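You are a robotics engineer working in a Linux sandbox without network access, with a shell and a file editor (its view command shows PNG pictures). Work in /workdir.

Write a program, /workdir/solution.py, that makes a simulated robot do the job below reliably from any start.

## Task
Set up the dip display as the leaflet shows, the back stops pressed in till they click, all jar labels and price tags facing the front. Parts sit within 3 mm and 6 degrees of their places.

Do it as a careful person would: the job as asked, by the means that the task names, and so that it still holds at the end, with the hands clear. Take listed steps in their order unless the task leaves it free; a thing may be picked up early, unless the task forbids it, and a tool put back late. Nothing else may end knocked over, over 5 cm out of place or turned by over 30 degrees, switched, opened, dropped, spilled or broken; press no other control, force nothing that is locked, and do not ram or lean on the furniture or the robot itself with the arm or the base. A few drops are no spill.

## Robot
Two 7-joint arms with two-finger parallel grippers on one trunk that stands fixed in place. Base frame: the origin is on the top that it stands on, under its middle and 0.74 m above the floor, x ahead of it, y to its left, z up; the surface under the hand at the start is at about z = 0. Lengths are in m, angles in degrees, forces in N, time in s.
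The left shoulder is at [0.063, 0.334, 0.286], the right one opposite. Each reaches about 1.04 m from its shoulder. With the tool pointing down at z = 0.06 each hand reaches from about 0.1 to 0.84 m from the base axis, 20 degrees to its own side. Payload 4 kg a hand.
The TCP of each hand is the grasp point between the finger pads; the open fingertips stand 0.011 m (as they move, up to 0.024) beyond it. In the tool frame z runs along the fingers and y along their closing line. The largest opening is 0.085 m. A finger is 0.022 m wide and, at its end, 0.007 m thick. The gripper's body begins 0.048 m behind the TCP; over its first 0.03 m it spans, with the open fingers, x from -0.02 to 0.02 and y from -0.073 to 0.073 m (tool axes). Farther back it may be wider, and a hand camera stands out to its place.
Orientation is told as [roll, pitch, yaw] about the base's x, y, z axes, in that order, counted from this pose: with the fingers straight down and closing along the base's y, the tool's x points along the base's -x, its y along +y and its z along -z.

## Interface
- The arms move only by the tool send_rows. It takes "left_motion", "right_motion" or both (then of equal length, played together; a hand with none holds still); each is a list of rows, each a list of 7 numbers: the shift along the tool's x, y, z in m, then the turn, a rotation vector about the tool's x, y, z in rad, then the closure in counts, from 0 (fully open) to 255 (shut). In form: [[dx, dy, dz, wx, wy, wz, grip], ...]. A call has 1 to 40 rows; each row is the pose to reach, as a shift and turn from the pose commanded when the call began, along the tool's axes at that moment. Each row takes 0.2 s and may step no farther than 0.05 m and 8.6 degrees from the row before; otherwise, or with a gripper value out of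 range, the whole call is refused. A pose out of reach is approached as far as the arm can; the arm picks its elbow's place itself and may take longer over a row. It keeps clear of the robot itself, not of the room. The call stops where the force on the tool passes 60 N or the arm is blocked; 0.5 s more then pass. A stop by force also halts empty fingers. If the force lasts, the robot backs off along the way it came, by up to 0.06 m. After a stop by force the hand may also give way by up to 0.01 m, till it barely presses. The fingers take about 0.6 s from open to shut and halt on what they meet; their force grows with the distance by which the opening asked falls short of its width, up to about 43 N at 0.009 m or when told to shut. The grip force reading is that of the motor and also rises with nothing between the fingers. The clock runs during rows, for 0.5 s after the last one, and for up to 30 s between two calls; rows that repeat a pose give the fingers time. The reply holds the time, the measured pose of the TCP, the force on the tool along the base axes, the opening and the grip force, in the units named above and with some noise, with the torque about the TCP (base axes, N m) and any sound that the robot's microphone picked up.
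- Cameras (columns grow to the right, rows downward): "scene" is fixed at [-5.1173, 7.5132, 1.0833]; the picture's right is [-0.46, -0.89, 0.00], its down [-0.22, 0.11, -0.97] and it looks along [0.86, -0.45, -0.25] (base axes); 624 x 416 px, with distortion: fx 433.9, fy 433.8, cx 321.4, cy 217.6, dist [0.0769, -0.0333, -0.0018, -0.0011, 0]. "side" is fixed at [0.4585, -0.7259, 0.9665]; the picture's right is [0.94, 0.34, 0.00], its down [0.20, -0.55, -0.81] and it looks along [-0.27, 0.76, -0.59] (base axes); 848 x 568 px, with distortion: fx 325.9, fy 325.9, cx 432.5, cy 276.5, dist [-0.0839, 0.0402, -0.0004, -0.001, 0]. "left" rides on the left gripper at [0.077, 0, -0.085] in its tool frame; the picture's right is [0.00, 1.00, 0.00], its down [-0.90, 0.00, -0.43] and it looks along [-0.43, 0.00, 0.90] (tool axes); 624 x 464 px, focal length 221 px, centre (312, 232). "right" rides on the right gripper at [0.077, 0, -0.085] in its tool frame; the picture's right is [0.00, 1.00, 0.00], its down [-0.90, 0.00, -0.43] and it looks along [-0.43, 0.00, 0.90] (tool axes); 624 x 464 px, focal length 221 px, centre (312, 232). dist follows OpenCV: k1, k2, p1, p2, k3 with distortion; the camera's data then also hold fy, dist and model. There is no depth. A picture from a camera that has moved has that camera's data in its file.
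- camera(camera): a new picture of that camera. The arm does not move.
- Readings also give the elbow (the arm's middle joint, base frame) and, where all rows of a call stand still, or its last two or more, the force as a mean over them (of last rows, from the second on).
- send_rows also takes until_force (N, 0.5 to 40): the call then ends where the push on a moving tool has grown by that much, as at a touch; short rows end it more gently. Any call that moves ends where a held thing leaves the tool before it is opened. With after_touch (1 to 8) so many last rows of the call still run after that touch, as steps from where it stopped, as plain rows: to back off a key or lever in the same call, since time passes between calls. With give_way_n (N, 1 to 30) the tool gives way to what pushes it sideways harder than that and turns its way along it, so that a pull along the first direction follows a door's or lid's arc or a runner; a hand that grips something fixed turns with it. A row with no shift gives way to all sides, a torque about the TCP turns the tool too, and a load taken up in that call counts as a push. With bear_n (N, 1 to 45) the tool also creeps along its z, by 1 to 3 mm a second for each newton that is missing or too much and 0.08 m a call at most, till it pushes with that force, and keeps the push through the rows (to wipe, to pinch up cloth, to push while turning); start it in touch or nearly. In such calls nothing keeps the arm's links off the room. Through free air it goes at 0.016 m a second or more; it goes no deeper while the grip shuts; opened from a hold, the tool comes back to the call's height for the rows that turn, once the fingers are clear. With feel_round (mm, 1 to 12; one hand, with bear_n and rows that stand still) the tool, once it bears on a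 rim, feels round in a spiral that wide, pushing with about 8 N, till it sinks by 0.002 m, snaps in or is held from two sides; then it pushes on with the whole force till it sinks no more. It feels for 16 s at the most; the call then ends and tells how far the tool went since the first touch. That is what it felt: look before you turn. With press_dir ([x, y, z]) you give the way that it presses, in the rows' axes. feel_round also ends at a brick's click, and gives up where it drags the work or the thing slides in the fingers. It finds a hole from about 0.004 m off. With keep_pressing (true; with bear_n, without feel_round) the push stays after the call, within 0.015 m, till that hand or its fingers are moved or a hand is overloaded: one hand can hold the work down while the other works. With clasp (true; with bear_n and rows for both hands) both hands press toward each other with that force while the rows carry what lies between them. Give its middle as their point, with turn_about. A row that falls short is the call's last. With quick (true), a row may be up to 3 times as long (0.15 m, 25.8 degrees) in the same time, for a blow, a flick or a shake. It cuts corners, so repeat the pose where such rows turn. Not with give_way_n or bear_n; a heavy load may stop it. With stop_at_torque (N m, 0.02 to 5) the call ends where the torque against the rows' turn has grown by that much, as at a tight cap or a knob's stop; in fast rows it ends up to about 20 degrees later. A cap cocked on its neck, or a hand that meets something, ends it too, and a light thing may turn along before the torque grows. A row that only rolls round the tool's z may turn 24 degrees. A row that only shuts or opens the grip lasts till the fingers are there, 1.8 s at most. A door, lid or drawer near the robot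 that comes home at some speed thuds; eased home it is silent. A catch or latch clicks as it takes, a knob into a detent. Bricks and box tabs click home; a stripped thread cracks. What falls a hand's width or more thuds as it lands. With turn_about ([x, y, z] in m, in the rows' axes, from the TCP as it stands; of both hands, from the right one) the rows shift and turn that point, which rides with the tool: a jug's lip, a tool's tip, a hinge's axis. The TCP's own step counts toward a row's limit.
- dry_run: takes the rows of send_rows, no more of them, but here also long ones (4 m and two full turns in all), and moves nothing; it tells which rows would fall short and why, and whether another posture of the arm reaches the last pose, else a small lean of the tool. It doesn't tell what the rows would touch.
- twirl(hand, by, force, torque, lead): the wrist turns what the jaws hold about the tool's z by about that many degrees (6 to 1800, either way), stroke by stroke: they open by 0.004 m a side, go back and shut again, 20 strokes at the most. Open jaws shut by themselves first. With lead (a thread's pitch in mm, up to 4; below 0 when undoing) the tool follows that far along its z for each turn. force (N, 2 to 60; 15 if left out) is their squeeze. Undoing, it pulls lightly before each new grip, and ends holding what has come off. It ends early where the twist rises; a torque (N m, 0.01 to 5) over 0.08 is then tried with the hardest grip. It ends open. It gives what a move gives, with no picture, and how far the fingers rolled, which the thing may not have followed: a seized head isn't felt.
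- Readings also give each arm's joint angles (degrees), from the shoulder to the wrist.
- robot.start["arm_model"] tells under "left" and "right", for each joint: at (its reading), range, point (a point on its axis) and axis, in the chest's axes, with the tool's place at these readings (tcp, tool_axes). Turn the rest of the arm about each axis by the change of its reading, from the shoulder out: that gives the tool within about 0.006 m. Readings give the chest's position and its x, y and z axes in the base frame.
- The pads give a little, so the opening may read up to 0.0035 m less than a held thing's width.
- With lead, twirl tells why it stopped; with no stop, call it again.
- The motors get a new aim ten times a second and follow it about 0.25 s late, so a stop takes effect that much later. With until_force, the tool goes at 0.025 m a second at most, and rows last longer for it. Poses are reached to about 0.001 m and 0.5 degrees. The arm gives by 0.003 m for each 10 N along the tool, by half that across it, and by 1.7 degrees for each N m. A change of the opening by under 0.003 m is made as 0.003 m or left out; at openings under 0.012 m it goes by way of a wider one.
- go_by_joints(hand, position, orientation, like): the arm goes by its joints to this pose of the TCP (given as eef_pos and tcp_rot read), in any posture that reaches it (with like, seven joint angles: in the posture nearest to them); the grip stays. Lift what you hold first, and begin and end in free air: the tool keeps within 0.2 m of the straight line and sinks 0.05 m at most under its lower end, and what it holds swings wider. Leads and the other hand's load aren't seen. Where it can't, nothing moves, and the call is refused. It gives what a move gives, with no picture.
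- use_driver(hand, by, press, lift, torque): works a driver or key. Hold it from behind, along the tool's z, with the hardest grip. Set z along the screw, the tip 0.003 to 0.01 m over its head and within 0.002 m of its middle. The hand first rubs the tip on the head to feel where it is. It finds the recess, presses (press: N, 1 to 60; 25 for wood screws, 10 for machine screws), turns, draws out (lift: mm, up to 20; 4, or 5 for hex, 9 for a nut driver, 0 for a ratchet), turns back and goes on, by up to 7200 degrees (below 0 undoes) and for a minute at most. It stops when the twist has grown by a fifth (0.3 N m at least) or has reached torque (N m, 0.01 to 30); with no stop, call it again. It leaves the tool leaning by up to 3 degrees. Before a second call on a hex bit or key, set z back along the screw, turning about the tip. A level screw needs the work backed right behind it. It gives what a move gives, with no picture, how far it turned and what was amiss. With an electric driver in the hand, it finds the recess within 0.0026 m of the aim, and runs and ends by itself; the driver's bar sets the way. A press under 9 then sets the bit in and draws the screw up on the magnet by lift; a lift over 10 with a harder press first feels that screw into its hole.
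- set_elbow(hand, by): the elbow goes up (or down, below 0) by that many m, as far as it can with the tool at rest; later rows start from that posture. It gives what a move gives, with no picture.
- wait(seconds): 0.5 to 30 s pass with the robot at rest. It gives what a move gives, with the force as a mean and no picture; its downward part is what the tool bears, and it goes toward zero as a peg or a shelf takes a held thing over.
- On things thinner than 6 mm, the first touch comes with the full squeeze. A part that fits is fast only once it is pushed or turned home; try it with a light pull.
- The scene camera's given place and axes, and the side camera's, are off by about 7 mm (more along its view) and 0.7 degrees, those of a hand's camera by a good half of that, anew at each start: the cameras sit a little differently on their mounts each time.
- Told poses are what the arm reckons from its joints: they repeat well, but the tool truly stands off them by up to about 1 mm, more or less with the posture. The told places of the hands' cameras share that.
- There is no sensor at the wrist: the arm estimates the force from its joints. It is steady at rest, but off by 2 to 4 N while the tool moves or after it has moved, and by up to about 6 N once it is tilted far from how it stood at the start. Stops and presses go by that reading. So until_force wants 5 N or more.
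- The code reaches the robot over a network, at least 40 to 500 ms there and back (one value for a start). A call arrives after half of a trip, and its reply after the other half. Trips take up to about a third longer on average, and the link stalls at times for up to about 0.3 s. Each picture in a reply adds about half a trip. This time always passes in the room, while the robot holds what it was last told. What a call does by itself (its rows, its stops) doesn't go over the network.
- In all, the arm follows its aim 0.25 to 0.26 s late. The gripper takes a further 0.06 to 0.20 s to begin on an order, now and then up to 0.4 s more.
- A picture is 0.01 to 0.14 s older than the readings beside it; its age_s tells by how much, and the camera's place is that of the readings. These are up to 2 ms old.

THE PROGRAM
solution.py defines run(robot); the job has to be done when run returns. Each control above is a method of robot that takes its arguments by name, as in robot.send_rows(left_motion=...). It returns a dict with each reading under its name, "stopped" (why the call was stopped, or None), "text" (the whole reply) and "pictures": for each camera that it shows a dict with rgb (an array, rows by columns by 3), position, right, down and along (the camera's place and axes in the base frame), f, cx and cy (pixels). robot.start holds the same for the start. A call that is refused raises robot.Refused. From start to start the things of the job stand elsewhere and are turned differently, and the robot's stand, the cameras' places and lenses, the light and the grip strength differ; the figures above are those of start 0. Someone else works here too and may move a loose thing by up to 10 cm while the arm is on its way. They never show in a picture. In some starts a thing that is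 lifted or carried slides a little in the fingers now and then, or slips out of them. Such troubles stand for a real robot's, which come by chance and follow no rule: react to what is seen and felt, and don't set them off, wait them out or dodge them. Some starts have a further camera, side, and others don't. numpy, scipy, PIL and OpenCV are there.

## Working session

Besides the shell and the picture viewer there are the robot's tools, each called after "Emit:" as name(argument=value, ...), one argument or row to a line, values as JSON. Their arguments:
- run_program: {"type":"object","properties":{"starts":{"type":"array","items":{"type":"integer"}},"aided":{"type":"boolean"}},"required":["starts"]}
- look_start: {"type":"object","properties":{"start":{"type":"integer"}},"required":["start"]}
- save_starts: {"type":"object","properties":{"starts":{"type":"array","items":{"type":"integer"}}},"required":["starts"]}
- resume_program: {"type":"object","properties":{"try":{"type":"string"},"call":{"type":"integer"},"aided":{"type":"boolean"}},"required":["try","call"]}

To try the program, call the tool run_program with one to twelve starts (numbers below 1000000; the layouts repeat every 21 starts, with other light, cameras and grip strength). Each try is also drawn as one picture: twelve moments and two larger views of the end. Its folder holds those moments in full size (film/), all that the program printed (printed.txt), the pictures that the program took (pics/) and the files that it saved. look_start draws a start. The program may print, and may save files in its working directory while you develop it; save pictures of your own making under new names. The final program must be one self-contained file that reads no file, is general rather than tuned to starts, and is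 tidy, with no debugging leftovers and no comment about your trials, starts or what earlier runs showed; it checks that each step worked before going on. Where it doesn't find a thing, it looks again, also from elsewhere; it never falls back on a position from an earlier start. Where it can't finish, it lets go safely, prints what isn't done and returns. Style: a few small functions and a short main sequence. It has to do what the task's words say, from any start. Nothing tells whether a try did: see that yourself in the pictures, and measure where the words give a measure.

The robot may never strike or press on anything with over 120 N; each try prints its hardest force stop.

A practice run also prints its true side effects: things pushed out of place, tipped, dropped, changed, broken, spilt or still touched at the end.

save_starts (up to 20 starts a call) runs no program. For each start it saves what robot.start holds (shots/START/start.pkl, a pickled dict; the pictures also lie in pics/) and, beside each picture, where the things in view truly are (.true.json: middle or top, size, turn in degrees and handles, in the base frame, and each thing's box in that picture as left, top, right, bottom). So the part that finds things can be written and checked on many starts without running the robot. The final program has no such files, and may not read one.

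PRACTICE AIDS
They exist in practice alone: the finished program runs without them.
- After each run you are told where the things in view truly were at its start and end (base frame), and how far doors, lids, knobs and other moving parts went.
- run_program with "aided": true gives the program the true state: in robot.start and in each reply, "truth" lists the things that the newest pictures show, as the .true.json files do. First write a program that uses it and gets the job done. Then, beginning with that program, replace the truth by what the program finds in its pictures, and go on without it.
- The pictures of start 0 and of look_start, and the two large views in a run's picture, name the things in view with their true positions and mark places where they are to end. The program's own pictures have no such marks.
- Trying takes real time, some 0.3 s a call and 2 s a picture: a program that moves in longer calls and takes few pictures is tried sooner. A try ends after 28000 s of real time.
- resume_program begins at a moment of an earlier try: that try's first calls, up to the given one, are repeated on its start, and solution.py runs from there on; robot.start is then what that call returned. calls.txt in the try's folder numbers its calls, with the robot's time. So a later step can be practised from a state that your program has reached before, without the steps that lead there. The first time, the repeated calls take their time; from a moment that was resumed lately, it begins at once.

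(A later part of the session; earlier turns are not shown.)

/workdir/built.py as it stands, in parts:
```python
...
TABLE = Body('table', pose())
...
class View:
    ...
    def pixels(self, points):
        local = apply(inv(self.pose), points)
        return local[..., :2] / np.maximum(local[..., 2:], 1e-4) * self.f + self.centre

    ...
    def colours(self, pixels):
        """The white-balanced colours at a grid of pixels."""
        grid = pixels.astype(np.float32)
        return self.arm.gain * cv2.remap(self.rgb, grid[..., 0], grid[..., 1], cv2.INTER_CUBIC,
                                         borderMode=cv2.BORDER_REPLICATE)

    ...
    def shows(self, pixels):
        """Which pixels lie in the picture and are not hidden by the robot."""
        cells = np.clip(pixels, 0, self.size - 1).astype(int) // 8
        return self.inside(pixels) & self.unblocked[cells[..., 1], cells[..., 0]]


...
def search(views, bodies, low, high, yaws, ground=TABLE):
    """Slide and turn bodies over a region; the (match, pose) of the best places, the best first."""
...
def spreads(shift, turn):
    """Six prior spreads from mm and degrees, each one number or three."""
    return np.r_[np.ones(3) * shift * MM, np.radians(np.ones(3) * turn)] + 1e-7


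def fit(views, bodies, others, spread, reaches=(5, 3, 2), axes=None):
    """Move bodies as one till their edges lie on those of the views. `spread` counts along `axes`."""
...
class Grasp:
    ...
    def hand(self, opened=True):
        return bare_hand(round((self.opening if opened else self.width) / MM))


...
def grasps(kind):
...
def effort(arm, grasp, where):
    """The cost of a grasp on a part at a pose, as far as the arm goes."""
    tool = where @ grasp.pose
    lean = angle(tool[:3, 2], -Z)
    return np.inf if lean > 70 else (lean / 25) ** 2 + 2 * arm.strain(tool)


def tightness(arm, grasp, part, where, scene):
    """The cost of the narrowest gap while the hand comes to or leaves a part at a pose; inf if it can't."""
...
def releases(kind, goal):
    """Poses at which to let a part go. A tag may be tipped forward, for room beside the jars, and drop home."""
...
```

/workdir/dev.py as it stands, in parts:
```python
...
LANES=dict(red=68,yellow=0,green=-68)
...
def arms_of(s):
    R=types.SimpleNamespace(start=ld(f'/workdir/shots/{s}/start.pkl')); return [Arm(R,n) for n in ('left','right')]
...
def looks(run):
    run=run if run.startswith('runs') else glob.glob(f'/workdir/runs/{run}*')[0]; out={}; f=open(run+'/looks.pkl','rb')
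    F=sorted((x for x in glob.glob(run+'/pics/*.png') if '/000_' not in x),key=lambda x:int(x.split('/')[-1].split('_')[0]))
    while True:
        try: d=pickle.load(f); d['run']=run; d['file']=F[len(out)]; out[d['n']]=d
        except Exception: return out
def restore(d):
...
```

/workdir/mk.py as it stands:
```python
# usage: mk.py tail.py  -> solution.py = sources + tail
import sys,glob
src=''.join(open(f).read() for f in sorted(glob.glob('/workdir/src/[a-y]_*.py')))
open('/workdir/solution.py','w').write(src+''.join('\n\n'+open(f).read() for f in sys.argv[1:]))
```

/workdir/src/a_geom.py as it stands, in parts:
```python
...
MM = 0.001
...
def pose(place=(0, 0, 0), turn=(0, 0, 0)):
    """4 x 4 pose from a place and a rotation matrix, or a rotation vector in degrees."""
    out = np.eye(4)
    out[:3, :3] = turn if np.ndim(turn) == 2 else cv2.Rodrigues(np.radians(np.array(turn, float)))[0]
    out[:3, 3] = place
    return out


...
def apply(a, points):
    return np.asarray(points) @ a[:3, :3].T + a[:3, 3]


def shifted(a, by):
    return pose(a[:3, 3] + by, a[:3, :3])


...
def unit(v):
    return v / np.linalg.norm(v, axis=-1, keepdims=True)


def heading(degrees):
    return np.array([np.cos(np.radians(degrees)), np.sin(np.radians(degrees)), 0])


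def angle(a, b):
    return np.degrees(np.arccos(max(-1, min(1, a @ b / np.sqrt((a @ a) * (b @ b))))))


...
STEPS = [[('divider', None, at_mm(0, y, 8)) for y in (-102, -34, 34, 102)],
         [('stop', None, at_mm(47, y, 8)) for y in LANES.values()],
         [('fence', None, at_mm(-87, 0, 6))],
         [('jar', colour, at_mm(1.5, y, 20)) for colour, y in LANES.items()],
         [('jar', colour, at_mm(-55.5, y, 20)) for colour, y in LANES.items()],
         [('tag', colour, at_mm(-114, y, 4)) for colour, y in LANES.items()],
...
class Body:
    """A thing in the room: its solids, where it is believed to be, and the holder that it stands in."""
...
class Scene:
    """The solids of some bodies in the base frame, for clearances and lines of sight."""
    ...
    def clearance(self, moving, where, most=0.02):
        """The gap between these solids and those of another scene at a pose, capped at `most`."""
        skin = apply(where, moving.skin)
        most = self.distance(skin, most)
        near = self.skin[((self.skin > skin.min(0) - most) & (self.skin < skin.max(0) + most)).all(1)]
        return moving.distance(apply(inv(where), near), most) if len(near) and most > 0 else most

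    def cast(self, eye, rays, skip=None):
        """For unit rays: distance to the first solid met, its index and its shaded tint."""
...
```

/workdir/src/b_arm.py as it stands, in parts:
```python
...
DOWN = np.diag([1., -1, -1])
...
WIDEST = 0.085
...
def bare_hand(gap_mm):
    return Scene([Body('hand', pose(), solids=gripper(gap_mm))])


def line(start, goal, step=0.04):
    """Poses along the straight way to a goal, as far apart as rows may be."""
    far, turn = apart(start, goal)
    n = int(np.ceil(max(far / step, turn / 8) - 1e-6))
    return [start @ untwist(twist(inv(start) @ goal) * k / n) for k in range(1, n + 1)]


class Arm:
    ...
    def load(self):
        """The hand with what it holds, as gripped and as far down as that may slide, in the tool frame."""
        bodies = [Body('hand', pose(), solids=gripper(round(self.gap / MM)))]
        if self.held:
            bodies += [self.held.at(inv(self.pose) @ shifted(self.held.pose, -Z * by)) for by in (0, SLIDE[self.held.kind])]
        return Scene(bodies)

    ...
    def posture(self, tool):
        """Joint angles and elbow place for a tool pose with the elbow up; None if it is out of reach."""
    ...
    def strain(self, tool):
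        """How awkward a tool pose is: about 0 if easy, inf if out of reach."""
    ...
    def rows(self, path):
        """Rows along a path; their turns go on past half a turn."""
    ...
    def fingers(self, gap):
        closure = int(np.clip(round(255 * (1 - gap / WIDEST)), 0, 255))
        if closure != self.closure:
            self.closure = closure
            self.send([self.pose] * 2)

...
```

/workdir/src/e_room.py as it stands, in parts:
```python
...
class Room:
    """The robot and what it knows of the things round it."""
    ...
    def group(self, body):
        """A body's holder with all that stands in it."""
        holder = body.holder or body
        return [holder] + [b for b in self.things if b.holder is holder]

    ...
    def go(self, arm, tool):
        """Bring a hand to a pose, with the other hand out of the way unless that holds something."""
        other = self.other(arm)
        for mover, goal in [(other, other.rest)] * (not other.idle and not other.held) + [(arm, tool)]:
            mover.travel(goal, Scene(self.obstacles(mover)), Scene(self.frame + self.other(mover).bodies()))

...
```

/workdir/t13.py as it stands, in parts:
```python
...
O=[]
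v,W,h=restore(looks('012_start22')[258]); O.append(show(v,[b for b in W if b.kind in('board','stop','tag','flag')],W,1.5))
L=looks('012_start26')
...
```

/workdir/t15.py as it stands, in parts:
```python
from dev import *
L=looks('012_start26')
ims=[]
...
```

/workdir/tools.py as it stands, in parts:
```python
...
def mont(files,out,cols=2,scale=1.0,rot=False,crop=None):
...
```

```bash
cd /workdir; tail -22 runs/013_start26/log.txt | cut -c1-200; cat > t17.py <<'E'
from dev import *
L=looks(sys.argv[1]); ims=[]
for n in map(int,sys.argv[2:]):
    v,W,_=restore(L[n]); ax=v.pose[:3,3]
    J=[b for b in W if b.kind=='jar' and not b.holder]; j=min(J,key=lambda b:np.linalg.norm(v.pixels(b.pose[:3,3]+Z*.03)-[312,290]))
    u=v.pixels(j.pose[:3,3]+Z*0.037).astype(int); im=np.pad(v.rgb[...,::-1].clip(0,255).astype('u1'),((80,80),(80,80),(0,0)))[u[1]+10:u[1]+150,u[0]+10:u[0]+150]
    im=cv2.resize(im,None,fx=2.7,fy=2.7,interpolation=cv2.INTER_CUBIC); s=ax-j.pose[:3,3]-Z*.03
    cv2.putText(im,'%d b%.0f e%.0f d%.0f'%(n,np.degrees(np.arctan2(s[1],s[0])),90-angle(s,Z),1000*np.linalg.norm(s)),(5,20),0,0.7,(255,0,0),2); ims.append(im)
mont(ims,'m1.png',5)
E
OMP_NUM_THREADS=1 python t17.py 013_start26 390 394 403 407 411 296 301 306 311 316 345 350 355 360 527
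```

```text
  = align base@[239.1 250.7  -1.4]/-0 -> [-0.  -0.2  0.3]/-0.0 (0.2s)
      #566 t=758 send_rows right 15 [183.6 183.   99.7] F [0.7, -1.1, -2.5] gap 0.0456 stopped in row 17 (right hand): touch 
  look #569 right (put) green jar true-est [ 0.3 -0.6  1.1] yaw -1.9 tilt 0
  = confirm green jar@[183.7 182.5  18.9]/-0 -> [0.838 74] (0.0s)
> install #569 t=761 tag red [-114.   68.    4.]/0.0
 = next_move [red tag@[127.1  46.3   6.3]/-10] [125.4 318.5   2.4]/-0.1 -> [5.88 red tag@[127.1  46.3   6.3]/-10 right grasp(w56 [ 5.  0. 56.] lean25) [125.4 318.5   7.4]/-0.1] (4.8s)
 > pick #569 t=761 right red tag@[127.1  46.3   6.3]/-10 grasp(w56 [ 5.  0. 56.] lean25)
  look #574 right (pick) red tag true-est [-1.2  0.7 -1.3] yaw -0.1 tilt 0
  = align red tag@[127.1  46.3   6.3]/-10 -> [-0.7  1.6 -1.4]/-0.2 (0.1s)
  = confirm red tag@[126.5  47.5   5.1]/-10 -> [0.8 60] (0.0s)
      #576 t=773 send_rows right 10 [132.3  45.7  61.7] F [1.2, -0.9, 0.5] gap 0.0629  
 > put #581 t=778 right grasp(w56 [ 5.  0. 56.] lean25) [125.4 318.5   7.4]/-0.1 0
      #582 dry right right hand would fall short: row 10, 11, 12 (row 10: the arm would meet the robot's body; short by 0.025 m and 1.0 degrees; no clear posture reaches the last pose from here; it do
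      #583 dry right right hand would fall short: row 15, 16, 17, 18 (row 15: the arm would meet the robot's body; short by 0.013 m and 0.0 degrees; no clear posture reaches the last pose from here; i
      #584 dry right right hand would fall short: row 16, 17, 18 (row 16: the arm would meet the other arm; short by 0.005 m and 0.0 degrees; no clear posture reaches the last pose from here; it does 
  > swing #584 t=778 right [130.2 318.7  90.9]/-0.2
      !! refused go_by_joints it found no way there; nothing moved
  !! swing: Trouble the right hand finds no way: it found no way there; nothing moved
 !! put: Trouble the right hand finds no way: it found no way there; nothing moved
!! install: Trouble the right hand finds no way: it found no way there; nothing moved
Not done: the right hand finds no way: it found no way there; nothing moved
END t=781 cpu=49 calls=585
```

View /workdir/m1.png

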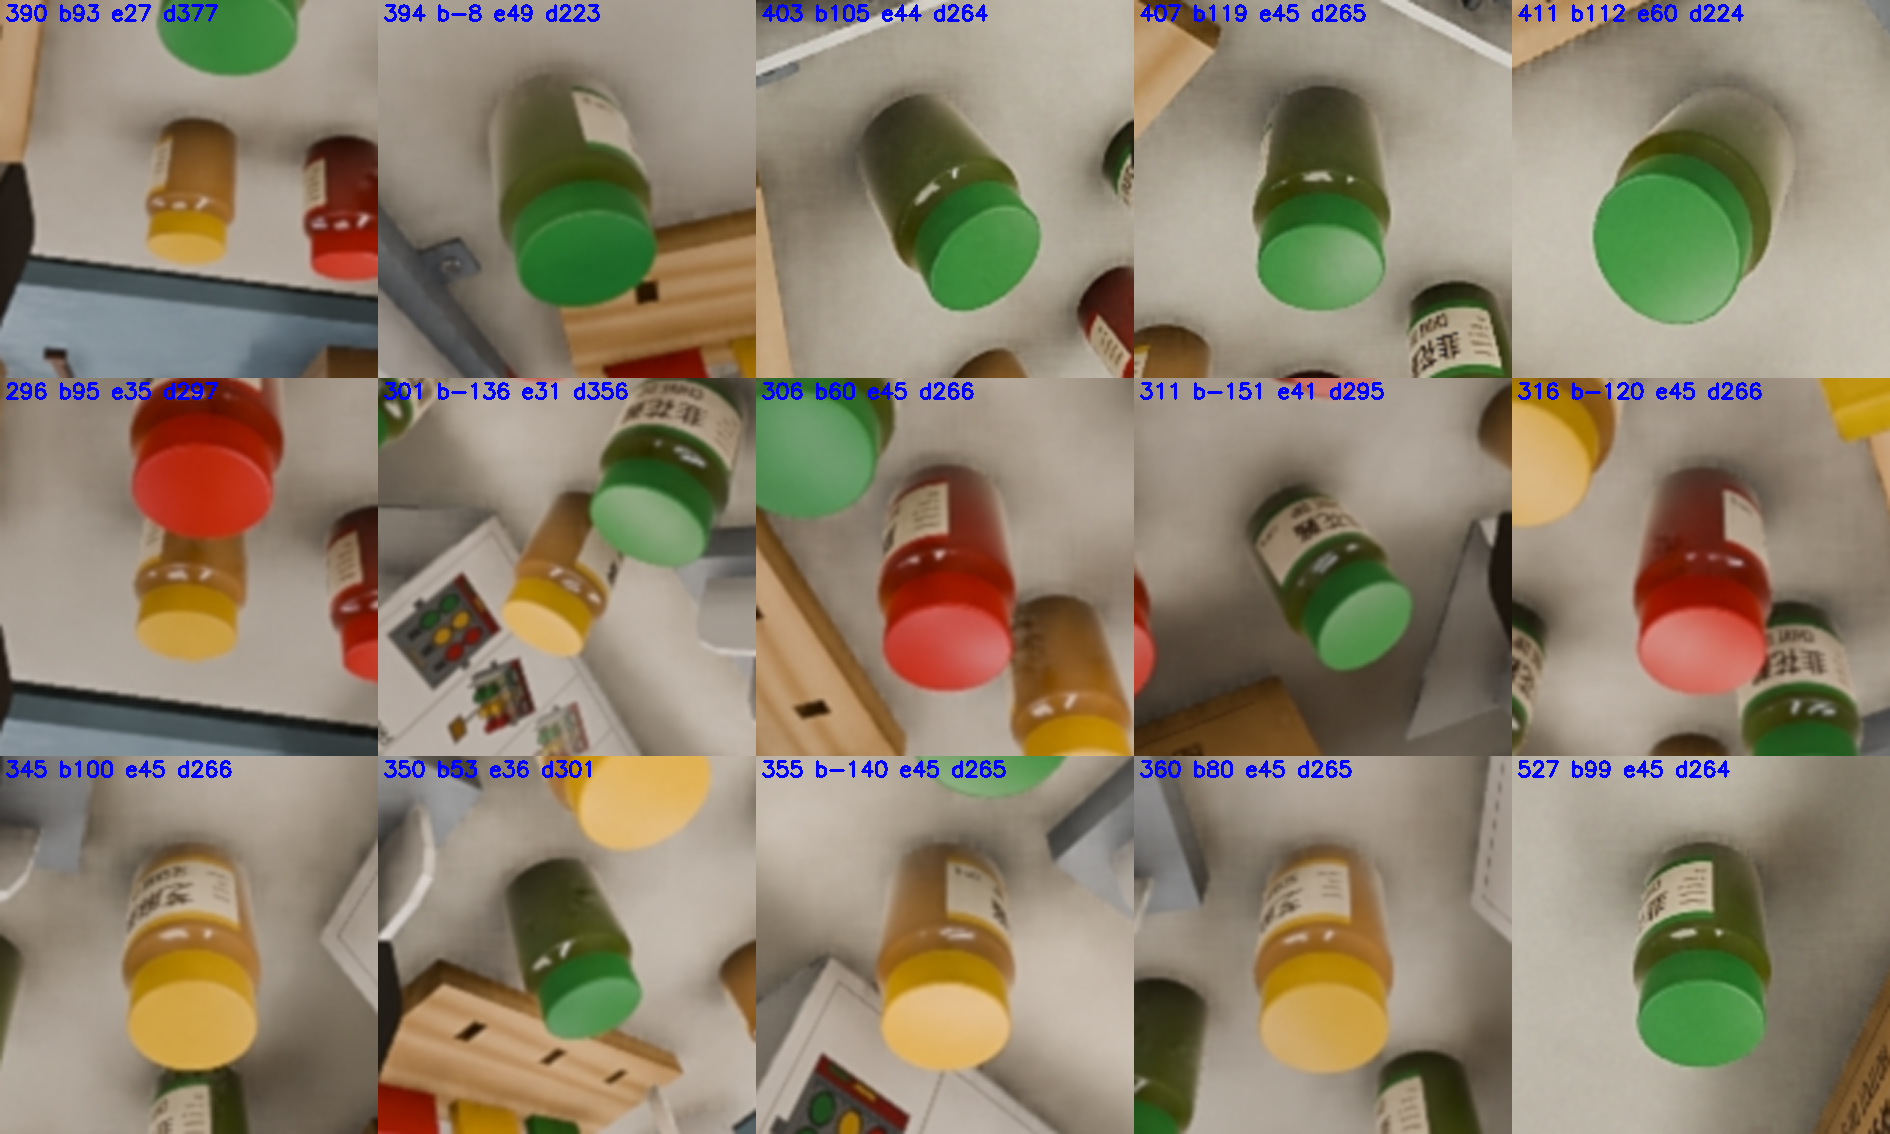

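```bash
cd /workdir; cat > t18.py <<'E'
from dev import *
D=[]
for run in ['013_start26','012_start26','013_start21','013_start23','013_start28','012_start22']:
    L=looks(run); ns=list(L); M={}
    for n in ns[::-1]: M.setdefault(L[n]['arm'],(L[n]['mount'],L[n]['gain']))
    for n in ns:
        d=L[n]; v,W,held=restore(d); v.arm.mount,v.arm.gain=M[d['arm']]
        if not np.abs(v.arm.mount-np.eye(4)).max(): continue
        J=[Body('jar',pose([*t['centre'][:2],t['centre'][2]-0.037],Z*(t['yaw']+90)),t['name'].split()[0]) for t in d['truth'] if 'jar' in t['name']]
        O=[b for b in W if b.kind not in ('jar','unknown')]
        for j in J:
            if np.linalg.norm(v.pose[:3,3]-j.pose[:3,3])>0.42 or j.pose[2,3]>0.01: continue
            others=O+[k for k in J if k is not j]
            sh,c=fit([v],[j],others,spreads((2,2,0),0),(4,2))
            if sh<0.5: continue
            normals=np.array([heading(a) for a in range(360)])
            P=apply(j.pose,normals*0.027+np.arange(18,43,3)[:,None,None]*MM*Z); s=P-v.pose[:3,3]; far=np.linalg.norm(s,axis=2); px=v.pixels(P)
            f=-(unit(s)*(normals@j.pose[:3,:3].T)).sum(-1)
            free=Scene(others).cast(v.pose[:3,3],unit(s).reshape(-1,3))[0].reshape(far.shape)>far
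            free=cv2.erode(np.tile(free&v.shows(px),3).astype('u1'),np.ones((3,9)))[:,360:720]>0
            C=v.colours(px); off=np.abs(np.arange(360)-180)*np.ones((9,1))
            k=free&(f>0.25)&(np.abs(off-80)>5); k[:,np.arange(360)%6>0]=False
            D.append(np.c_[C[k],f[k],off[k],np.full(k.sum(),list(LANES).index(j.colour))])
D=np.vstack(D); np.save('labels.npy',D); print(D.shape)
E
OMP_NUM_THREADS=1 python t18.py; cat > t19.py <<'E'
import numpy as np,cv2
D=np.load('labels.npy'); rows=[]
F=[('blue',lambda C:C[:,2]/220),('min/max',lambda C:C.min(1)/C.max(1)),('mix',lambda C:(C.min(1)-0.45*C.max(1))/130+0.3)]
for nm,fn in F:
    row=[]
    for c in range(3):
        im=np.full((300,500,3),255,'u1'); d=D[D[:,5]==c]; d=d[np.random.permutation(len(d))[:9000]]; y=fn(d[:,:3])
        for q,yy in zip(d,y): cv2.circle(im,(int(q[3]*500),int(300-yy*300)),1,(255,0,0) if q[4]>80 else (0,0,255) if q[4]>60 else (160,200,255),-1)
        for g in range(1,10): cv2.line(im,(0,30*g),(8,30*g),(0,0,0)); cv2.line(im,(50*g,290),(50*g,300),(0,0,0))
        cv2.putText(im,nm+' '+'RYG'[c],(10,20),0,0.6,(0,0,0)); row.append(im)
    rows.append(np.hstack(row))
cv2.imwrite('m1.png',np.vstack(rows))
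E
python t19.py
```

```text
(35666, 6)
```

View /workdir/m1.png

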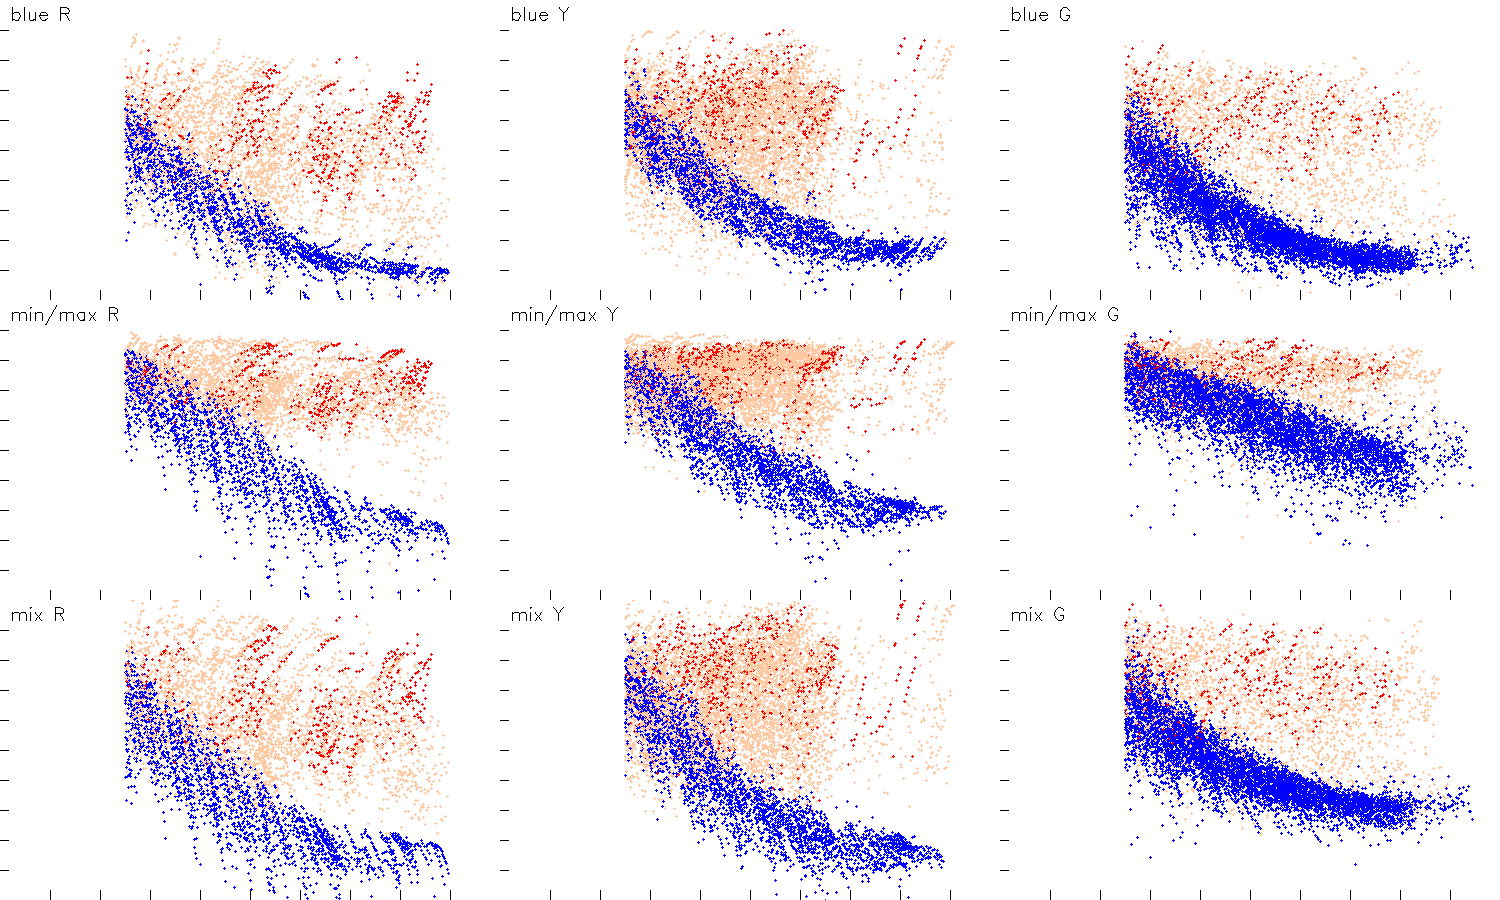

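```bash
cd /workdir; grep -A2 -E "^--- 58[234] " runs/013_start26/texts.txt | cut -c1-700; grep -A18 -E "^--- 581 " runs/013_start26/texts.txt | grep -E "eef|rot|joint a|elbow"; ls runs/013_start26/film | tail -3; ls runs/00[3-7]*/ | head -30; grep -l "dry_run" runs/*/solution.py | head -4
```

```text
--- 582 dry_run [('right_motion', 12)]
right hand would fall short: row 10, 11, 12 (row 10: the arm would meet the robot's body; short by 0.025 m and 1.0 degrees; no clear posture reaches the last pose from here; it does with the tool turned by [14.0, 0.0, -6.0] degrees about the base axes)
--- 583 dry_run [('right_motion', 18)]
right hand would fall short: row 15, 16, 17, 18 (row 15: the arm would meet the robot's body; short by 0.013 m and 0.0 degrees; no clear posture reaches the last pose from here; it does with the tool turned by [14.0, 0.0, -6.0] degrees about the base axes)
--- 584 dry_run [('right_motion', 18)]
right hand would fall short: row 16, 17, 18 (row 16: the arm would meet the other arm; short by 0.005 m and 0.0 degrees; no clear posture reaches the last pose from here; it does with the tool turned by [14.0, 0.0, -6.0] degrees about the base axes)
--- 585 send_rows [('right_motion', 6)]
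left_eef_pos: [0.1824, 0.6687, 0.3396]
left_tcp_rot: [-0.2, -0.1, -110.2]
left_joint angles: [-37.3, 7.3, 38.0, 94.0, -4.3, 80.4, 6.1]
left_elbow: [0.1011, 0.3701, 0.7031]
right_eef_pos: [0.131, 0.0463, 0.0867]
right_tcp_rot: [0.0, -25.5, 170.0]
right_joint angles: [54.9, 35.0, -7.3, 112.9, -28.9, 44.6, -48.2]
right_elbow: [0.203, -0.1357, 0.631]
09_553s.png
10_719s.png
11_781s.png
runs/003_start0/:
calls.txt
film
film.png
pics
printed.txt
solution.py

runs/004_start0/:
base0.pkl
base0.png
base1.pkl
base1.png
base2.pkl
base2.png
board0.pkl
board0.png
board1.pkl
board1.png
board2.pkl
board2.png
calls.txt
film
film.png
leaf0.pkl
leaf0.png
leaf1.pkl
leaf1.png
leaf2.pkl
leaf2.png
runs/005_start0/solution.py
runs/007_start18/solution.py
runs/008_start21/solution.py
runs/008_start39/solution.py
```

View /workdir/runs/013_start26/film.png

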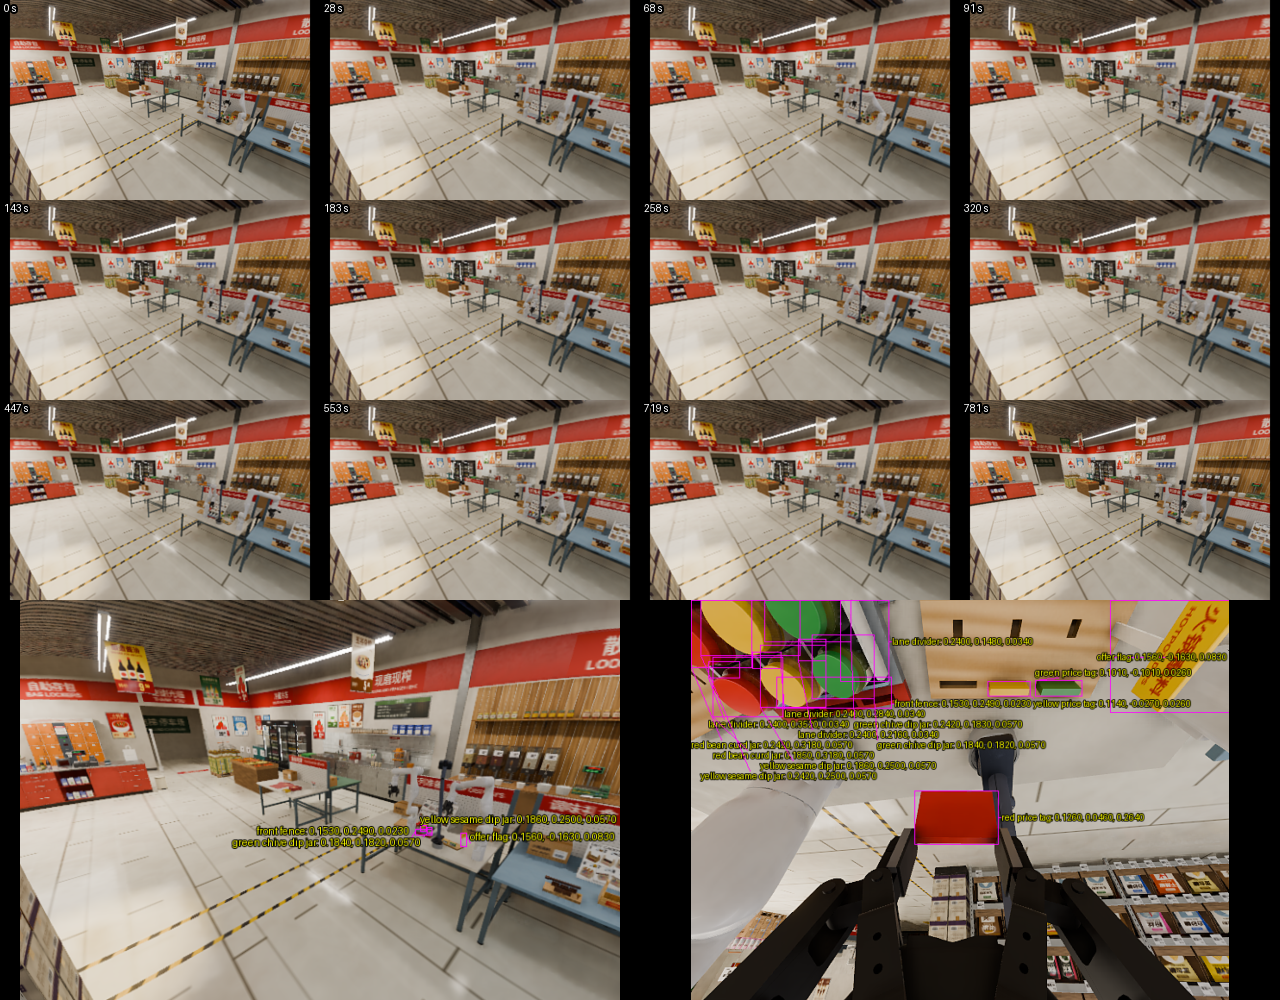

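```bash
cd /workdir; cat > t20.py <<'E'
from dev import *
import pickle
arms=arms_of(5); B=pose([.24,.25,0]); W=[TABLE,Body('base',B),Body('backdrop',B)]+[Body(k,B@p,c) for st in STEPS[:5] for k,c,p in st]
sc=Scene(W); col=Scene([Body('column',pose(arms[0].shoulder))]); goal=B@STEPS[5][0][2]; tag=Body('tag',goal,'red')
out=[]
for a in arms:
    for i,g in enumerate(grasps('tag')):
        for k,end in enumerate(releases('tag',goal)):
            if k in (0,2) or effort(a,g,end)==np.inf: continue
            t=tightness(a,g,tag,end,sc)
            if t<np.inf:
                c=col.clearance(g.hand(),end@g.pose,0.05)
                if c>0: out.append((a.name,i,k,t,c,effort(a,g,end),end@g.pose,g.opening))
for o in sorted(out,key=lambda o:(o[0],-o[4])): 
    T=o[6]; print(o[0],o[1],o[2],'tight %.1f col %.1f eff %.1f'%(o[3],o[4]*1000,o[5]),'w%.0f'%(o[7]*1000),(T[:3,3]*1000).round(),'z',T[:3,2].round(2),'x',T[:3,0].round(1))
pickle.dump(out,open('corner.pkl','wb'))
E
OMP_NUM_THREADS=1 python t20.py > o1.txt; wc -l o1.txt; grep -c ^left o1.txt; grep ^left o1.txt | head -24;  grep ^right o1.txt | head -24
```

```text
2 o1.txt
0
right 874 1 tight 0.4 col 2.3 eff 1.7 w62 [131. 318.  65.] z [-0.42  0.   -0.91] x [ 0.9  0.  -0.4]
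right 732 3 tight 0.4 col 0.0 eff 1.6 w62 [130. 318.  63.] z [-0.41  0.   -0.91] x [ 0.9  0.  -0.4]
```

```bash
cd /workdir; cat > tail_guard.py <<'E'
import re, pickle
def run(robot):
    room=Room(robot); L,R=room.arms; col=Scene([Body('column',pose(L.shoulder))]); f=open('guard.txt','w',buffering=1)
    room.go(L,L.rest)
    for arm in (R,L):
        for yaw,way,leans in ((0,-X,[Y*a for a in (0,15,25,35,45)]),(180,-X,[Y*a for a in (15,25,35)]),(90,Y,[X*a for a in (0,20,40)]),(-90,Y,[X*a for a in (0,20,40)])):
            first=True
            for lean in leans:
                T=pose(turn=lean)@pose(turn=Z*yaw)@pose(turn=DOWN)
                at=np.array([0.112,0.318,0]) if way[0] else np.array([0.126,0.32,0])
                start=shifted(T,at-way*0.12+Z*0.2)
                if not arm.posture(start) or arm.strain(start)==np.inf: print(arm.name,yaw,lean,'no start',file=f); continue
                if first:
                    try: room.go(arm,start); first=False
                    except Trouble as e: print(arm.name,yaw,lean,e,file=f); continue
                for z in (0.06,0.1,0.2):
                    for c in (0,230) if z==0.06 else (70,):
                        arm.closure=c
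                        path=[shifted(T,at-way*0.12+Z*z)]+[shifted(T,at-way*d+Z*z) for d in np.arange(0.114,-0.001,-0.003)]
                        t=robot.dry_run(**{arm.name+'_motion':arm.rows(path)})['text']; arm.closure=0
                        m=re.search(r'\(row (\d+): ([^;]*);',t); k=int(m.group(1))-1 if m else 39
                        print(arm.name,yaw,lean,'z',z,'c',c,(path[k][:2,3]*1000).round(),m.group(2) if m else 'free','| model gap %.0f'%(1000*col.clearance(bare_hand(round(85*(1-c/255))),path[k],0.1)),'open %.0f'%(1000*col.clearance(bare_hand(85),path[k],0.1)),'no clear' in t,file=f)
E
python mk.py tail_guard.py
```

```text
(no output)
```

Emit:
run_program(
  starts=[26],
  aided=true,
)

```text
start 26: the program ran to its end; ended at 71 s after 85 calls; force stops 0; side effects: none; picture: runs/014_start26/film.png
truly, at the start (base frame, m): lane divider middle [0.241, 0.549, 0.034], turned -80.0 degrees; lane divider middle [0.248, 0.514, 0.034], turned -80.0 degrees; lane divider middle [0.254, 0.478, 0.034], turned -80.0 degrees; lane divider middle [0.26, 0.443, 0.034], turned -80.0 degrees; front fence middle [0.235, 0.585, 0.023], turned 10.0 degrees; red bean curd jar middle [0.285, -0.045, 0.037], turned -130.0 degrees; red bean curd jar middle [0.388, -0.138, 0.037], turned -55.0 degrees; yellow sesame dip jar middle [0.293, -0.142, 0.037], turned -62.0 degrees; yellow sesame dip jar middle [0.387, 0.115, 0.037], turned -131.0 degrees; green chive dip jar middle [0.288, 0.048, 0.037], turned -16.0 degrees; green chive dip jar middle [0.417, -0.029, 0.037], turned -99.0 degrees; offer flag middle [0.156, -0.163, 0.083], turned -10.0 degrees; back stop middle [0.19, 0.035, 0.037], turned -100.0 degrees; back stop middle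 [0.178, -0.039, 0.037], turned -100.0 degrees; back stop middle [0.165, -0.112, 0.037], turned -100.0 degrees; fence holder middle [0.248, 0.514, 0.01], turned -80.0 degrees
truly, at the end (base frame, m): lane divider middle [0.241, 0.549, 0.034], turned -80.0 degrees; lane divider middle [0.248, 0.514, 0.034], turned -80.0 degrees; lane divider middle [0.254, 0.478, 0.034], turned -80.0 degrees; lane divider middle [0.26, 0.443, 0.034], turned -80.0 degrees; front fence middle [0.235, 0.585, 0.023], turned 10.0 degrees; red bean curd jar middle [0.285, -0.045, 0.037], turned -130.0 degrees; red bean curd jar middle [0.388, -0.138, 0.037], turned -55.0 degrees; yellow price tag middle [0.114, -0.027, 0.026], turned -100.0 degrees; yellow sesame dip jar middle [0.293, -0.142, 0.037], turned -62.0 degrees; yellow sesame dip jar middle [0.387, 0.115, 0.037], turned -131.0 degrees; green price tag middle [0.101, -0.101, 0.026], turned -100.0 degrees; green chive dip jar middle [0.288, 0.048, 0.037], turned -16.0 degrees; green chive dip jar middle [0.417, -0.029, 0.037], turned -99.0 degrees; offer flag middle [0.156, -0.163, 0.083], turned -10.0 degrees; back stop middle [0.19, 0.035, 0.037], turned -100.0 degrees; back stop middle [0.178, -0.039, 0.037], turned -100.0 degrees
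```

```bash
cd /workdir; sed 's/the arm would meet//; s/\[ */[/g; s/\. / /g; s/  */ /g' runs/014*/guard.txt
```

```text
right 0 [0 0 0.] z 0.06 c 0 [166 318.] the robot's body | model gap -1 open -1 True
right 0 [0 0 0.] z 0.06 c 230 [166 318.] the robot's body | model gap -1 open -1 True
right 0 [0 0 0.] z 0.1 c 70 [166 318.] the robot's body | model gap -1 open -1 True
right 0 [0 0 0.] z 0.2 c 70 [172 318.] the other arm | model gap 4 open 4 True
right 0 [0 15 0.] no start
right 0 [0 25 0.] no start
right 0 [0 35 0.] no start
right 0 [0 45 0.] no start
right 180 [0 15 0.] no start
right 180 [0 25 0.] no start
right 180 [0 35 0.] no start
right 90 [0 0 0.] z 0.06 c 0 [126 200.] the other arm | model gap 2 open 2 True
right 90 [0 0 0.] z 0.06 c 230 [126 200.] the other arm | model gap 2 open 2 True
right 90 [0 0 0.] z 0.1 c 70 [126 200.] the other arm | model gap 2 open 2 True
right 90 [0 0 0.] z 0.2 c 70 [126 206.] the other arm | model gap -2 open -2 True
right 90 [20 0 0.] z 0.06 c 0 [126 260.] the robot's body | model gap -6 open -6 True
right 90 [20 0 0.] z 0.06 c 230 [126 260.] the robot's body | model gap -6 open -6 True
right 90 [20 0 0.] z 0.1 c 70 [126 257.] the other arm | model gap -5 open -5 True
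right 90 [20 0 0.] z 0.2 c 70 [126 245.] the other arm | model gap -0 open -0 True
right 90 [40 0 0.] z 0.06 c 0 [126 269.] the robot's body | model gap -3 open -3 True
right 90 [40 0 0.] z 0.06 c 230 [126 269.] the robot's body | model gap 9 open -3 True
right 90 [40 0 0.] z 0.1 c 70 [126 269.] the robot's body | model gap -2 open -3 True
right 90 [40 0 0.] z 0.2 c 70 [126 266.] the other arm | model gap 0 open -0 True
right -90 [0 0 0.] no start
right -90 [20 0 0.] no start
right -90 [40 0 0.] no start
left 0 [0 0 0.] z 0.06 c 0 [232 318.] joint 4 at its end (1 is at the shoulder) | model gap 64 open 64 True
left 0 [0 0 0.] z 0.06 c 230 [232 318.] joint 4 at its end (1 is at the shoulder) | model gap 64 open 64 True
left 0 [0 0 0.] z 0.1 c 70 [232 318.] joint 4 at its end (1 is at the shoulder) | model gap 64 open 64 True
left 0 [0 0 0.] z 0.2 c 70 [163 318.] the robot's body | model gap -4 open -4 True
left 0 [0 15 0.] z 0.06 c 0 [196 318.] joint 4 at its end (1 is at the shoulder) | model gap 44 open 44 True
left 0 [0 15 0.] z 0.06 c 230 [196 318.] joint 4 at its end (1 is at the shoulder) | model gap 44 open 44 True
left 0 [0 15 0.] z 0.1 c 70 [181 318.] joint 4 at its end (1 is at the shoulder) | model gap 30 open 30 True
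left 0 [0 15 0.] z 0.2 c 70 [139 318.] the robot's body | model gap -6 open -6 True
left 0 [0 25 0.] z 0.06 c 0 [151 318.] joint 4 at its end (1 is at the shoulder) | model gap 22 open 22 True
left 0 [0 25 0.] z 0.06 c 230 [151 318.] joint 4 at its end (1 is at the shoulder) | model gap 19 open 22 True
left 0 [0 25 0.] z 0.1 c 70 [139 318.] joint 4 at its end (1 is at the shoulder) | model gap 10 open 10 True
left 0 [0 25 0.] z 0.2 c 70 [121 318.] the robot's body | model gap -7 open -7 True
left 0 [0 35 0.] z 0.06 c 0 [121 318.] the robot's body | model gap 3 open 3 True
left 0 [0 35 0.] z 0.06 c 230 [121 318.] the robot's body | model gap -14 open 3 True
left 0 [0 35 0.] z 0.1 c 70 [121 318.] the robot's body | model gap -6 open 3 True
left 0 [0 35 0.] z 0.2 c 70 [121 318.] the robot's body | model gap -6 open 3 True
left 0 [0 45 0.] z 0.06 c 0 [121 318.] the robot's body | model gap 3 open 3 True
left 0 [0 45 0.] z 0.06 c 230 [121 318.] the robot's body | model gap -16 open 3 True
left 0 [0 45 0.] z 0.1 c 70 [121 318.] the robot's body | model gap -7 open 3 True
left 0 [0 45 0.] z 0.2 c 70 [121 318.] the robot's body | model gap -7 open 3 True
left 180 [0 15 0.] no start
left 180 [0 25 0.] no start
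left 180 [0 35 0.] no start
left 90 [0 0 0.] z 0.06 c 0 [126 200.] the robot's body | model gap 2 open 2 True
left 90 [0 0 0.] z 0.06 c 230 [126 200.] the robot's body | model gap 2 open 2 True
left 90 [0 0 0.] z 0.1 c 70 [126 200.] the robot's body | model gap 2 open 2 True
left 90 [0 0 0.] z 0.2 c 70 [126 245.] the robot's body | model gap -8 open -8 True
left 90 [20 0 0.] no start
left 90 [40 0 0.] no start
left -90 [0 0 0.] z 0.06 c 0 [126 200.] joint 4 at its end (1 is at the shoulder) | model gap 29 open 29 True
left -90 [0 0 0.] z 0.06 c 230 [126 200.] joint 4 at its end (1 is at the shoulder) | model gap 29 open 29 True
left -90 [0 0 0.] z 0.1 c 70 [126 200.] joint 4 at its end (1 is at the shoulder) | model gap 29 open 29 True
left -90 [0 0 0.] z 0.2 c 70 [126 257.] the robot's body | model gap -9 open -9 True
left -90 [20 0 0.] z 0.06 c 0 [126 224.] joint 4 at its end (1 is at the shoulder) | model gap 33 open 33 True
left -90 [20 0 0.] z 0.06 c 230 [126 224.] joint 4 at its end (1 is at the shoulder) | model gap 33 open 33 True
left -90 [20 0 0.] z 0.1 c 70 [126 242.] joint 4 at its end (1 is at the shoulder) | model gap 21 open 21 True
left -90 [20 0 0.] z 0.2 c 70 [126 269.] the robot's body | model gap 1 open -2 True
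left -90 [40 0 0.] z 0.06 c 0 [126 269.] the robot's body | model gap -3 open -3 True
left -90 [40 0 0.] z 0.06 c 230 [126 269.] the robot's body | model gap 12 open -3 True
left -90 [40 0 0.] z 0.1 c 70 [126 269.] the robot's body | model gap -2 open -3 True
left -90 [40 0 0.] z 0.2 c 70 [126 269.] the robot's body | model gap -2 open -3 True
```

```bash
cd /workdir; cat > tail_guard.py <<'E'
import re, pickle
def run(robot):
    room=Room(robot); L,R=room.arms; col=Scene([Body('column',pose(L.shoulder))]); f=open('guard.txt','w',buffering=1)
    room.go(L,L.rest)
    for arm,yaw,way,gap,leans in ((R,0,-X,0.056,[Y*a for a in (15,20,25,30)]),(R,90,Y,0.009,[X*a for a in (20,30,45)]),(L,0,-X,0.056,[Y*a for a in (25,28,31,35)]),(L,-90,Y,0.009,[X*a for a in (30,45)])):
            first=True
            for lean in leans:
                T=pose(turn=lean)@pose(turn=Z*yaw)@pose(turn=DOWN)
                at=np.array([0.112,0.318,0]) if way[0] else np.array([0.126,0.32,0])
                start=shifted(T,at-way*0.09+Z*0.2-Y*0.06*(arm is R))
                if first:
                    try: room.go(arm,start); arm.fingers(gap); first=False
                    except Trouble as e: print(arm.name,yaw,lean,e,file=f); continue
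                for z in (0.06,0.09,0.13,0.18):
                        path=[shifted(T,at-way*0.08+Z*z)]+[shifted(T,at-way*d+Z*z) for d in np.arange(0.076,-0.001,-0.002)]
                        t=robot.dry_run(**{arm.name+'_motion':arm.rows(path)})['text']
                        m=re.search(r'\(row (\d+): ([^;]*);',t); k=int(m.group(1))-1 if m else 39
                        print(arm.name,yaw,lean.max(),'z',z,(path[k][:2,3]*1000).round(),m.group(2) if m else 'free','| gap %.0f'%(1000*col.clearance(bare_hand(round(gap*1000)),path[k],0.1)),'open %.0f'%(1000*col.clearance(bare_hand(85),path[k],0.1)),'' if 'no clear' in t else 'OTHER POSTURE',file=f)
            arm.fingers(WIDEST)
E
python mk.py tail_guard.py
```

```text
(no output)
```

Emit:
run_program(
  starts=[26],
  aided=true,
)

```text
start 26: the program ran to its end; ended at 69 s after 87 calls; force stops 0; side effects: none; picture: runs/015_start26/film.png
truly, at the start (base frame, m): lane divider middle [0.241, 0.549, 0.034], turned -80.0 degrees; lane divider middle [0.248, 0.514, 0.034], turned -80.0 degrees; lane divider middle [0.254, 0.478, 0.034], turned -80.0 degrees; lane divider middle [0.26, 0.443, 0.034], turned -80.0 degrees; front fence middle [0.235, 0.585, 0.023], turned 10.0 degrees; red bean curd jar middle [0.285, -0.045, 0.037], turned -130.0 degrees; red bean curd jar middle [0.388, -0.138, 0.037], turned -55.0 degrees; yellow sesame dip jar middle [0.293, -0.142, 0.037], turned -62.0 degrees; yellow sesame dip jar middle [0.387, 0.115, 0.037], turned -131.0 degrees; green chive dip jar middle [0.288, 0.048, 0.037], turned -16.0 degrees; green chive dip jar middle [0.417, -0.029, 0.037], turned -99.0 degrees; offer flag middle [0.156, -0.163, 0.083], turned -10.0 degrees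; back stop middle [0.19, 0.035, 0.037], turned -100.0 degrees; back stop middle [0.178, -0.039, 0.037], turned -100.0 degrees; back stop middle [0.165, -0.112, 0.037], turned -100.0 degrees; fence holder middle [0.248, 0.514, 0.01], turned -80.0 degrees
truly, at the end (base frame, m): lane divider middle [0.241, 0.549, 0.034], turned -80.0 degrees; lane divider middle [0.248, 0.514, 0.034], turned -80.0 degrees; lane divider middle [0.254, 0.478, 0.034], turned -80.0 degrees; lane divider middle [0.26, 0.443, 0.034], turned -80.0 degrees; front fence middle [0.235, 0.585, 0.023], turned 10.0 degrees; red bean curd jar middle [0.285, -0.045, 0.037], turned -130.0 degrees; red bean curd jar middle [0.388, -0.138, 0.037], turned -55.0 degrees; yellow price tag middle [0.114, -0.027, 0.026], turned -100.0 degrees; yellow sesame dip jar middle [0.293, -0.142, 0.037], turned -62.0 degrees; yellow sesame dip jar middle [0.387, 0.115, 0.037], turned -131.0 degrees; green price tag middle [0.101, -0.101, 0.026], turned -100.0 degrees; green chive dip jar middle [0.288, 0.048, 0.037], turned -16.0 degrees; green chive dip jar middle [0.417, -0.029, 0.037], turned -99.0 degrees; offer flag middle [0.156, -0.163, 0.083], turned -10.0 degrees; back stop middle [0.19, 0.035, 0.037], turned -100.0 degrees; back stop middle [0.178, -0.039, 0.037], turned -100.0 degrees
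```

```bash
cd /workdir; sed 's/the arm would meet//; s/\[ */[/g; s/\. / /g; s/  */ /g; s/(1 is at the shoulder)//' runs/015*/guard.txt
```

```text
right 0 15.0 z 0.06 [144 318.] the robot's body | gap -1 open -1 
right 0 15.0 z 0.09 [144 318.] the robot's body | gap -1 open -1 
right 0 15.0 z 0.13 [140 318.] the other arm | gap -5 open -5 
right 0 15.0 z 0.18 [146 318.] the other arm | gap 1 open 1 
right 0 20.0 z 0.06 [134 318.] the robot's body | gap -3 open -3 
right 0 20.0 z 0.09 [134 318.] the robot's body | gap -3 open -3 
right 0 20.0 z 0.13 [132 318.] the other arm | gap -5 open -5 
right 0 20.0 z 0.18 [138 318.] the other arm | gap 1 open 1 
right 0 25.0 z 0.06 [130 318.] the robot's body | gap 2 open 2 
right 0 25.0 z 0.09 [130 318.] the robot's body | gap 2 open 2 
right 0 25.0 z 0.13 [130 318.] the robot's body | gap 2 open 2 
right 0 25.0 z 0.18 [130 318.] the other arm | gap 2 open 2 
right 0 30.0 z 0.06 [132 318.] the robot's body | gap 3 open 11 
right 0 30.0 z 0.09 [132 318.] the robot's body | gap 3 open 12 
right 0 30.0 z 0.13 [130 318.] the robot's body | gap 1 open 10 
right 0 30.0 z 0.18 [130 318.] the robot's body | gap 1 open 10 
right 90 20.0 z 0.06 [126 260.] the robot's body | gap -6 open -6 
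right 90 20.0 z 0.09 [126 258.] the robot's body | gap -6 open -6 
right 90 20.0 z 0.13 [126 246.] the other arm | gap -1 open -1 
right 90 20.0 z 0.18 [126 240.] the other arm | gap 3 open 3 
right 90 30.0 z 0.06 [126 282.] the robot's body | gap -6 open -15 
right 90 30.0 z 0.09 [126 280.] the other arm | gap -6 open -13 
right 90 30.0 z 0.13 [126 268.] the other arm | gap -1 open -2 
right 90 30.0 z 0.18 [126 260.] the other arm | gap 4 open 4 
right 90 45.0 z 0.06 [126 288.] the robot's body | gap 2 open -20 
right 90 45.0 z 0.09 [126 288.] the robot's body | gap 2 open -20 
right 90 45.0 z 0.13 [126 288.] the robot's body | gap 2 open -20 
right 90 45.0 z 0.18 [126 288.] the other arm | gap 2 open -20 
left 0 25.0 z 0.06 [152 318.] joint 4 at its end  | gap 23 open 23 
left 0 25.0 z 0.09 [144 318.] joint 4 at its end  | gap 15 open 15 
left 0 25.0 z 0.13 [132 318.] the robot's body | gap 4 open 4 
left 0 25.0 z 0.18 [132 318.] the robot's body | gap 4 open 4 
left 0 28.0 z 0.06 [140 318.] joint 4 at its end  | gap 11 open 16 
left 0 28.0 z 0.09 [132 318.] joint 4 at its end  | gap 3 open 9 
left 0 28.0 z 0.13 [132 318.] the robot's body | gap 3 open 9 
left 0 28.0 z 0.18 [132 318.] the robot's body | gap 3 open 9 
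left 0 31.0 z 0.06 [132 318.] joint 4 at its end  | gap 3 open 10 
left 0 31.0 z 0.09 [132 318.] the robot's body | gap 3 open 13 
left 0 31.0 z 0.13 [132 318.] the robot's body | gap 3 open 13 
left 0 31.0 z 0.18 [132 318.] the robot's body | gap 3 open 11 
left 0 35.0 z 0.06 [134 318.] the robot's body | gap 4 open 11 
left 0 35.0 z 0.09 [132 318.] the robot's body | gap 2 open 12 
left 0 35.0 z 0.13 [132 318.] the robot's body | gap 2 open 12 
left 0 35.0 z 0.18 [134 318.] the robot's body | gap 3 open 13 
left -90 30.0 z 0.06 [126 268.] joint 4 at its end  | gap 13 open -2 
left -90 30.0 z 0.09 [126 276.] joint 4 at its end  | gap 10 open -9 
left -90 30.0 z 0.13 [126 290.] joint 4 at its end  | gap -1 open -22 
left -90 30.0 z 0.18 [126 292.] the robot's body | gap -3 open -23 
left -90 45.0 z 0.06 [126 290.] the robot's body | gap 1 open -22 
left -90 45.0 z 0.09 [126 290.] the robot's body | gap 1 open -22 
left -90 45.0 z 0.13 [126 290.] the robot's body | gap 1 open -22 
left -90 45.0 z 0.18 [126 290.] the robot's body | gap 1 open -22 
```

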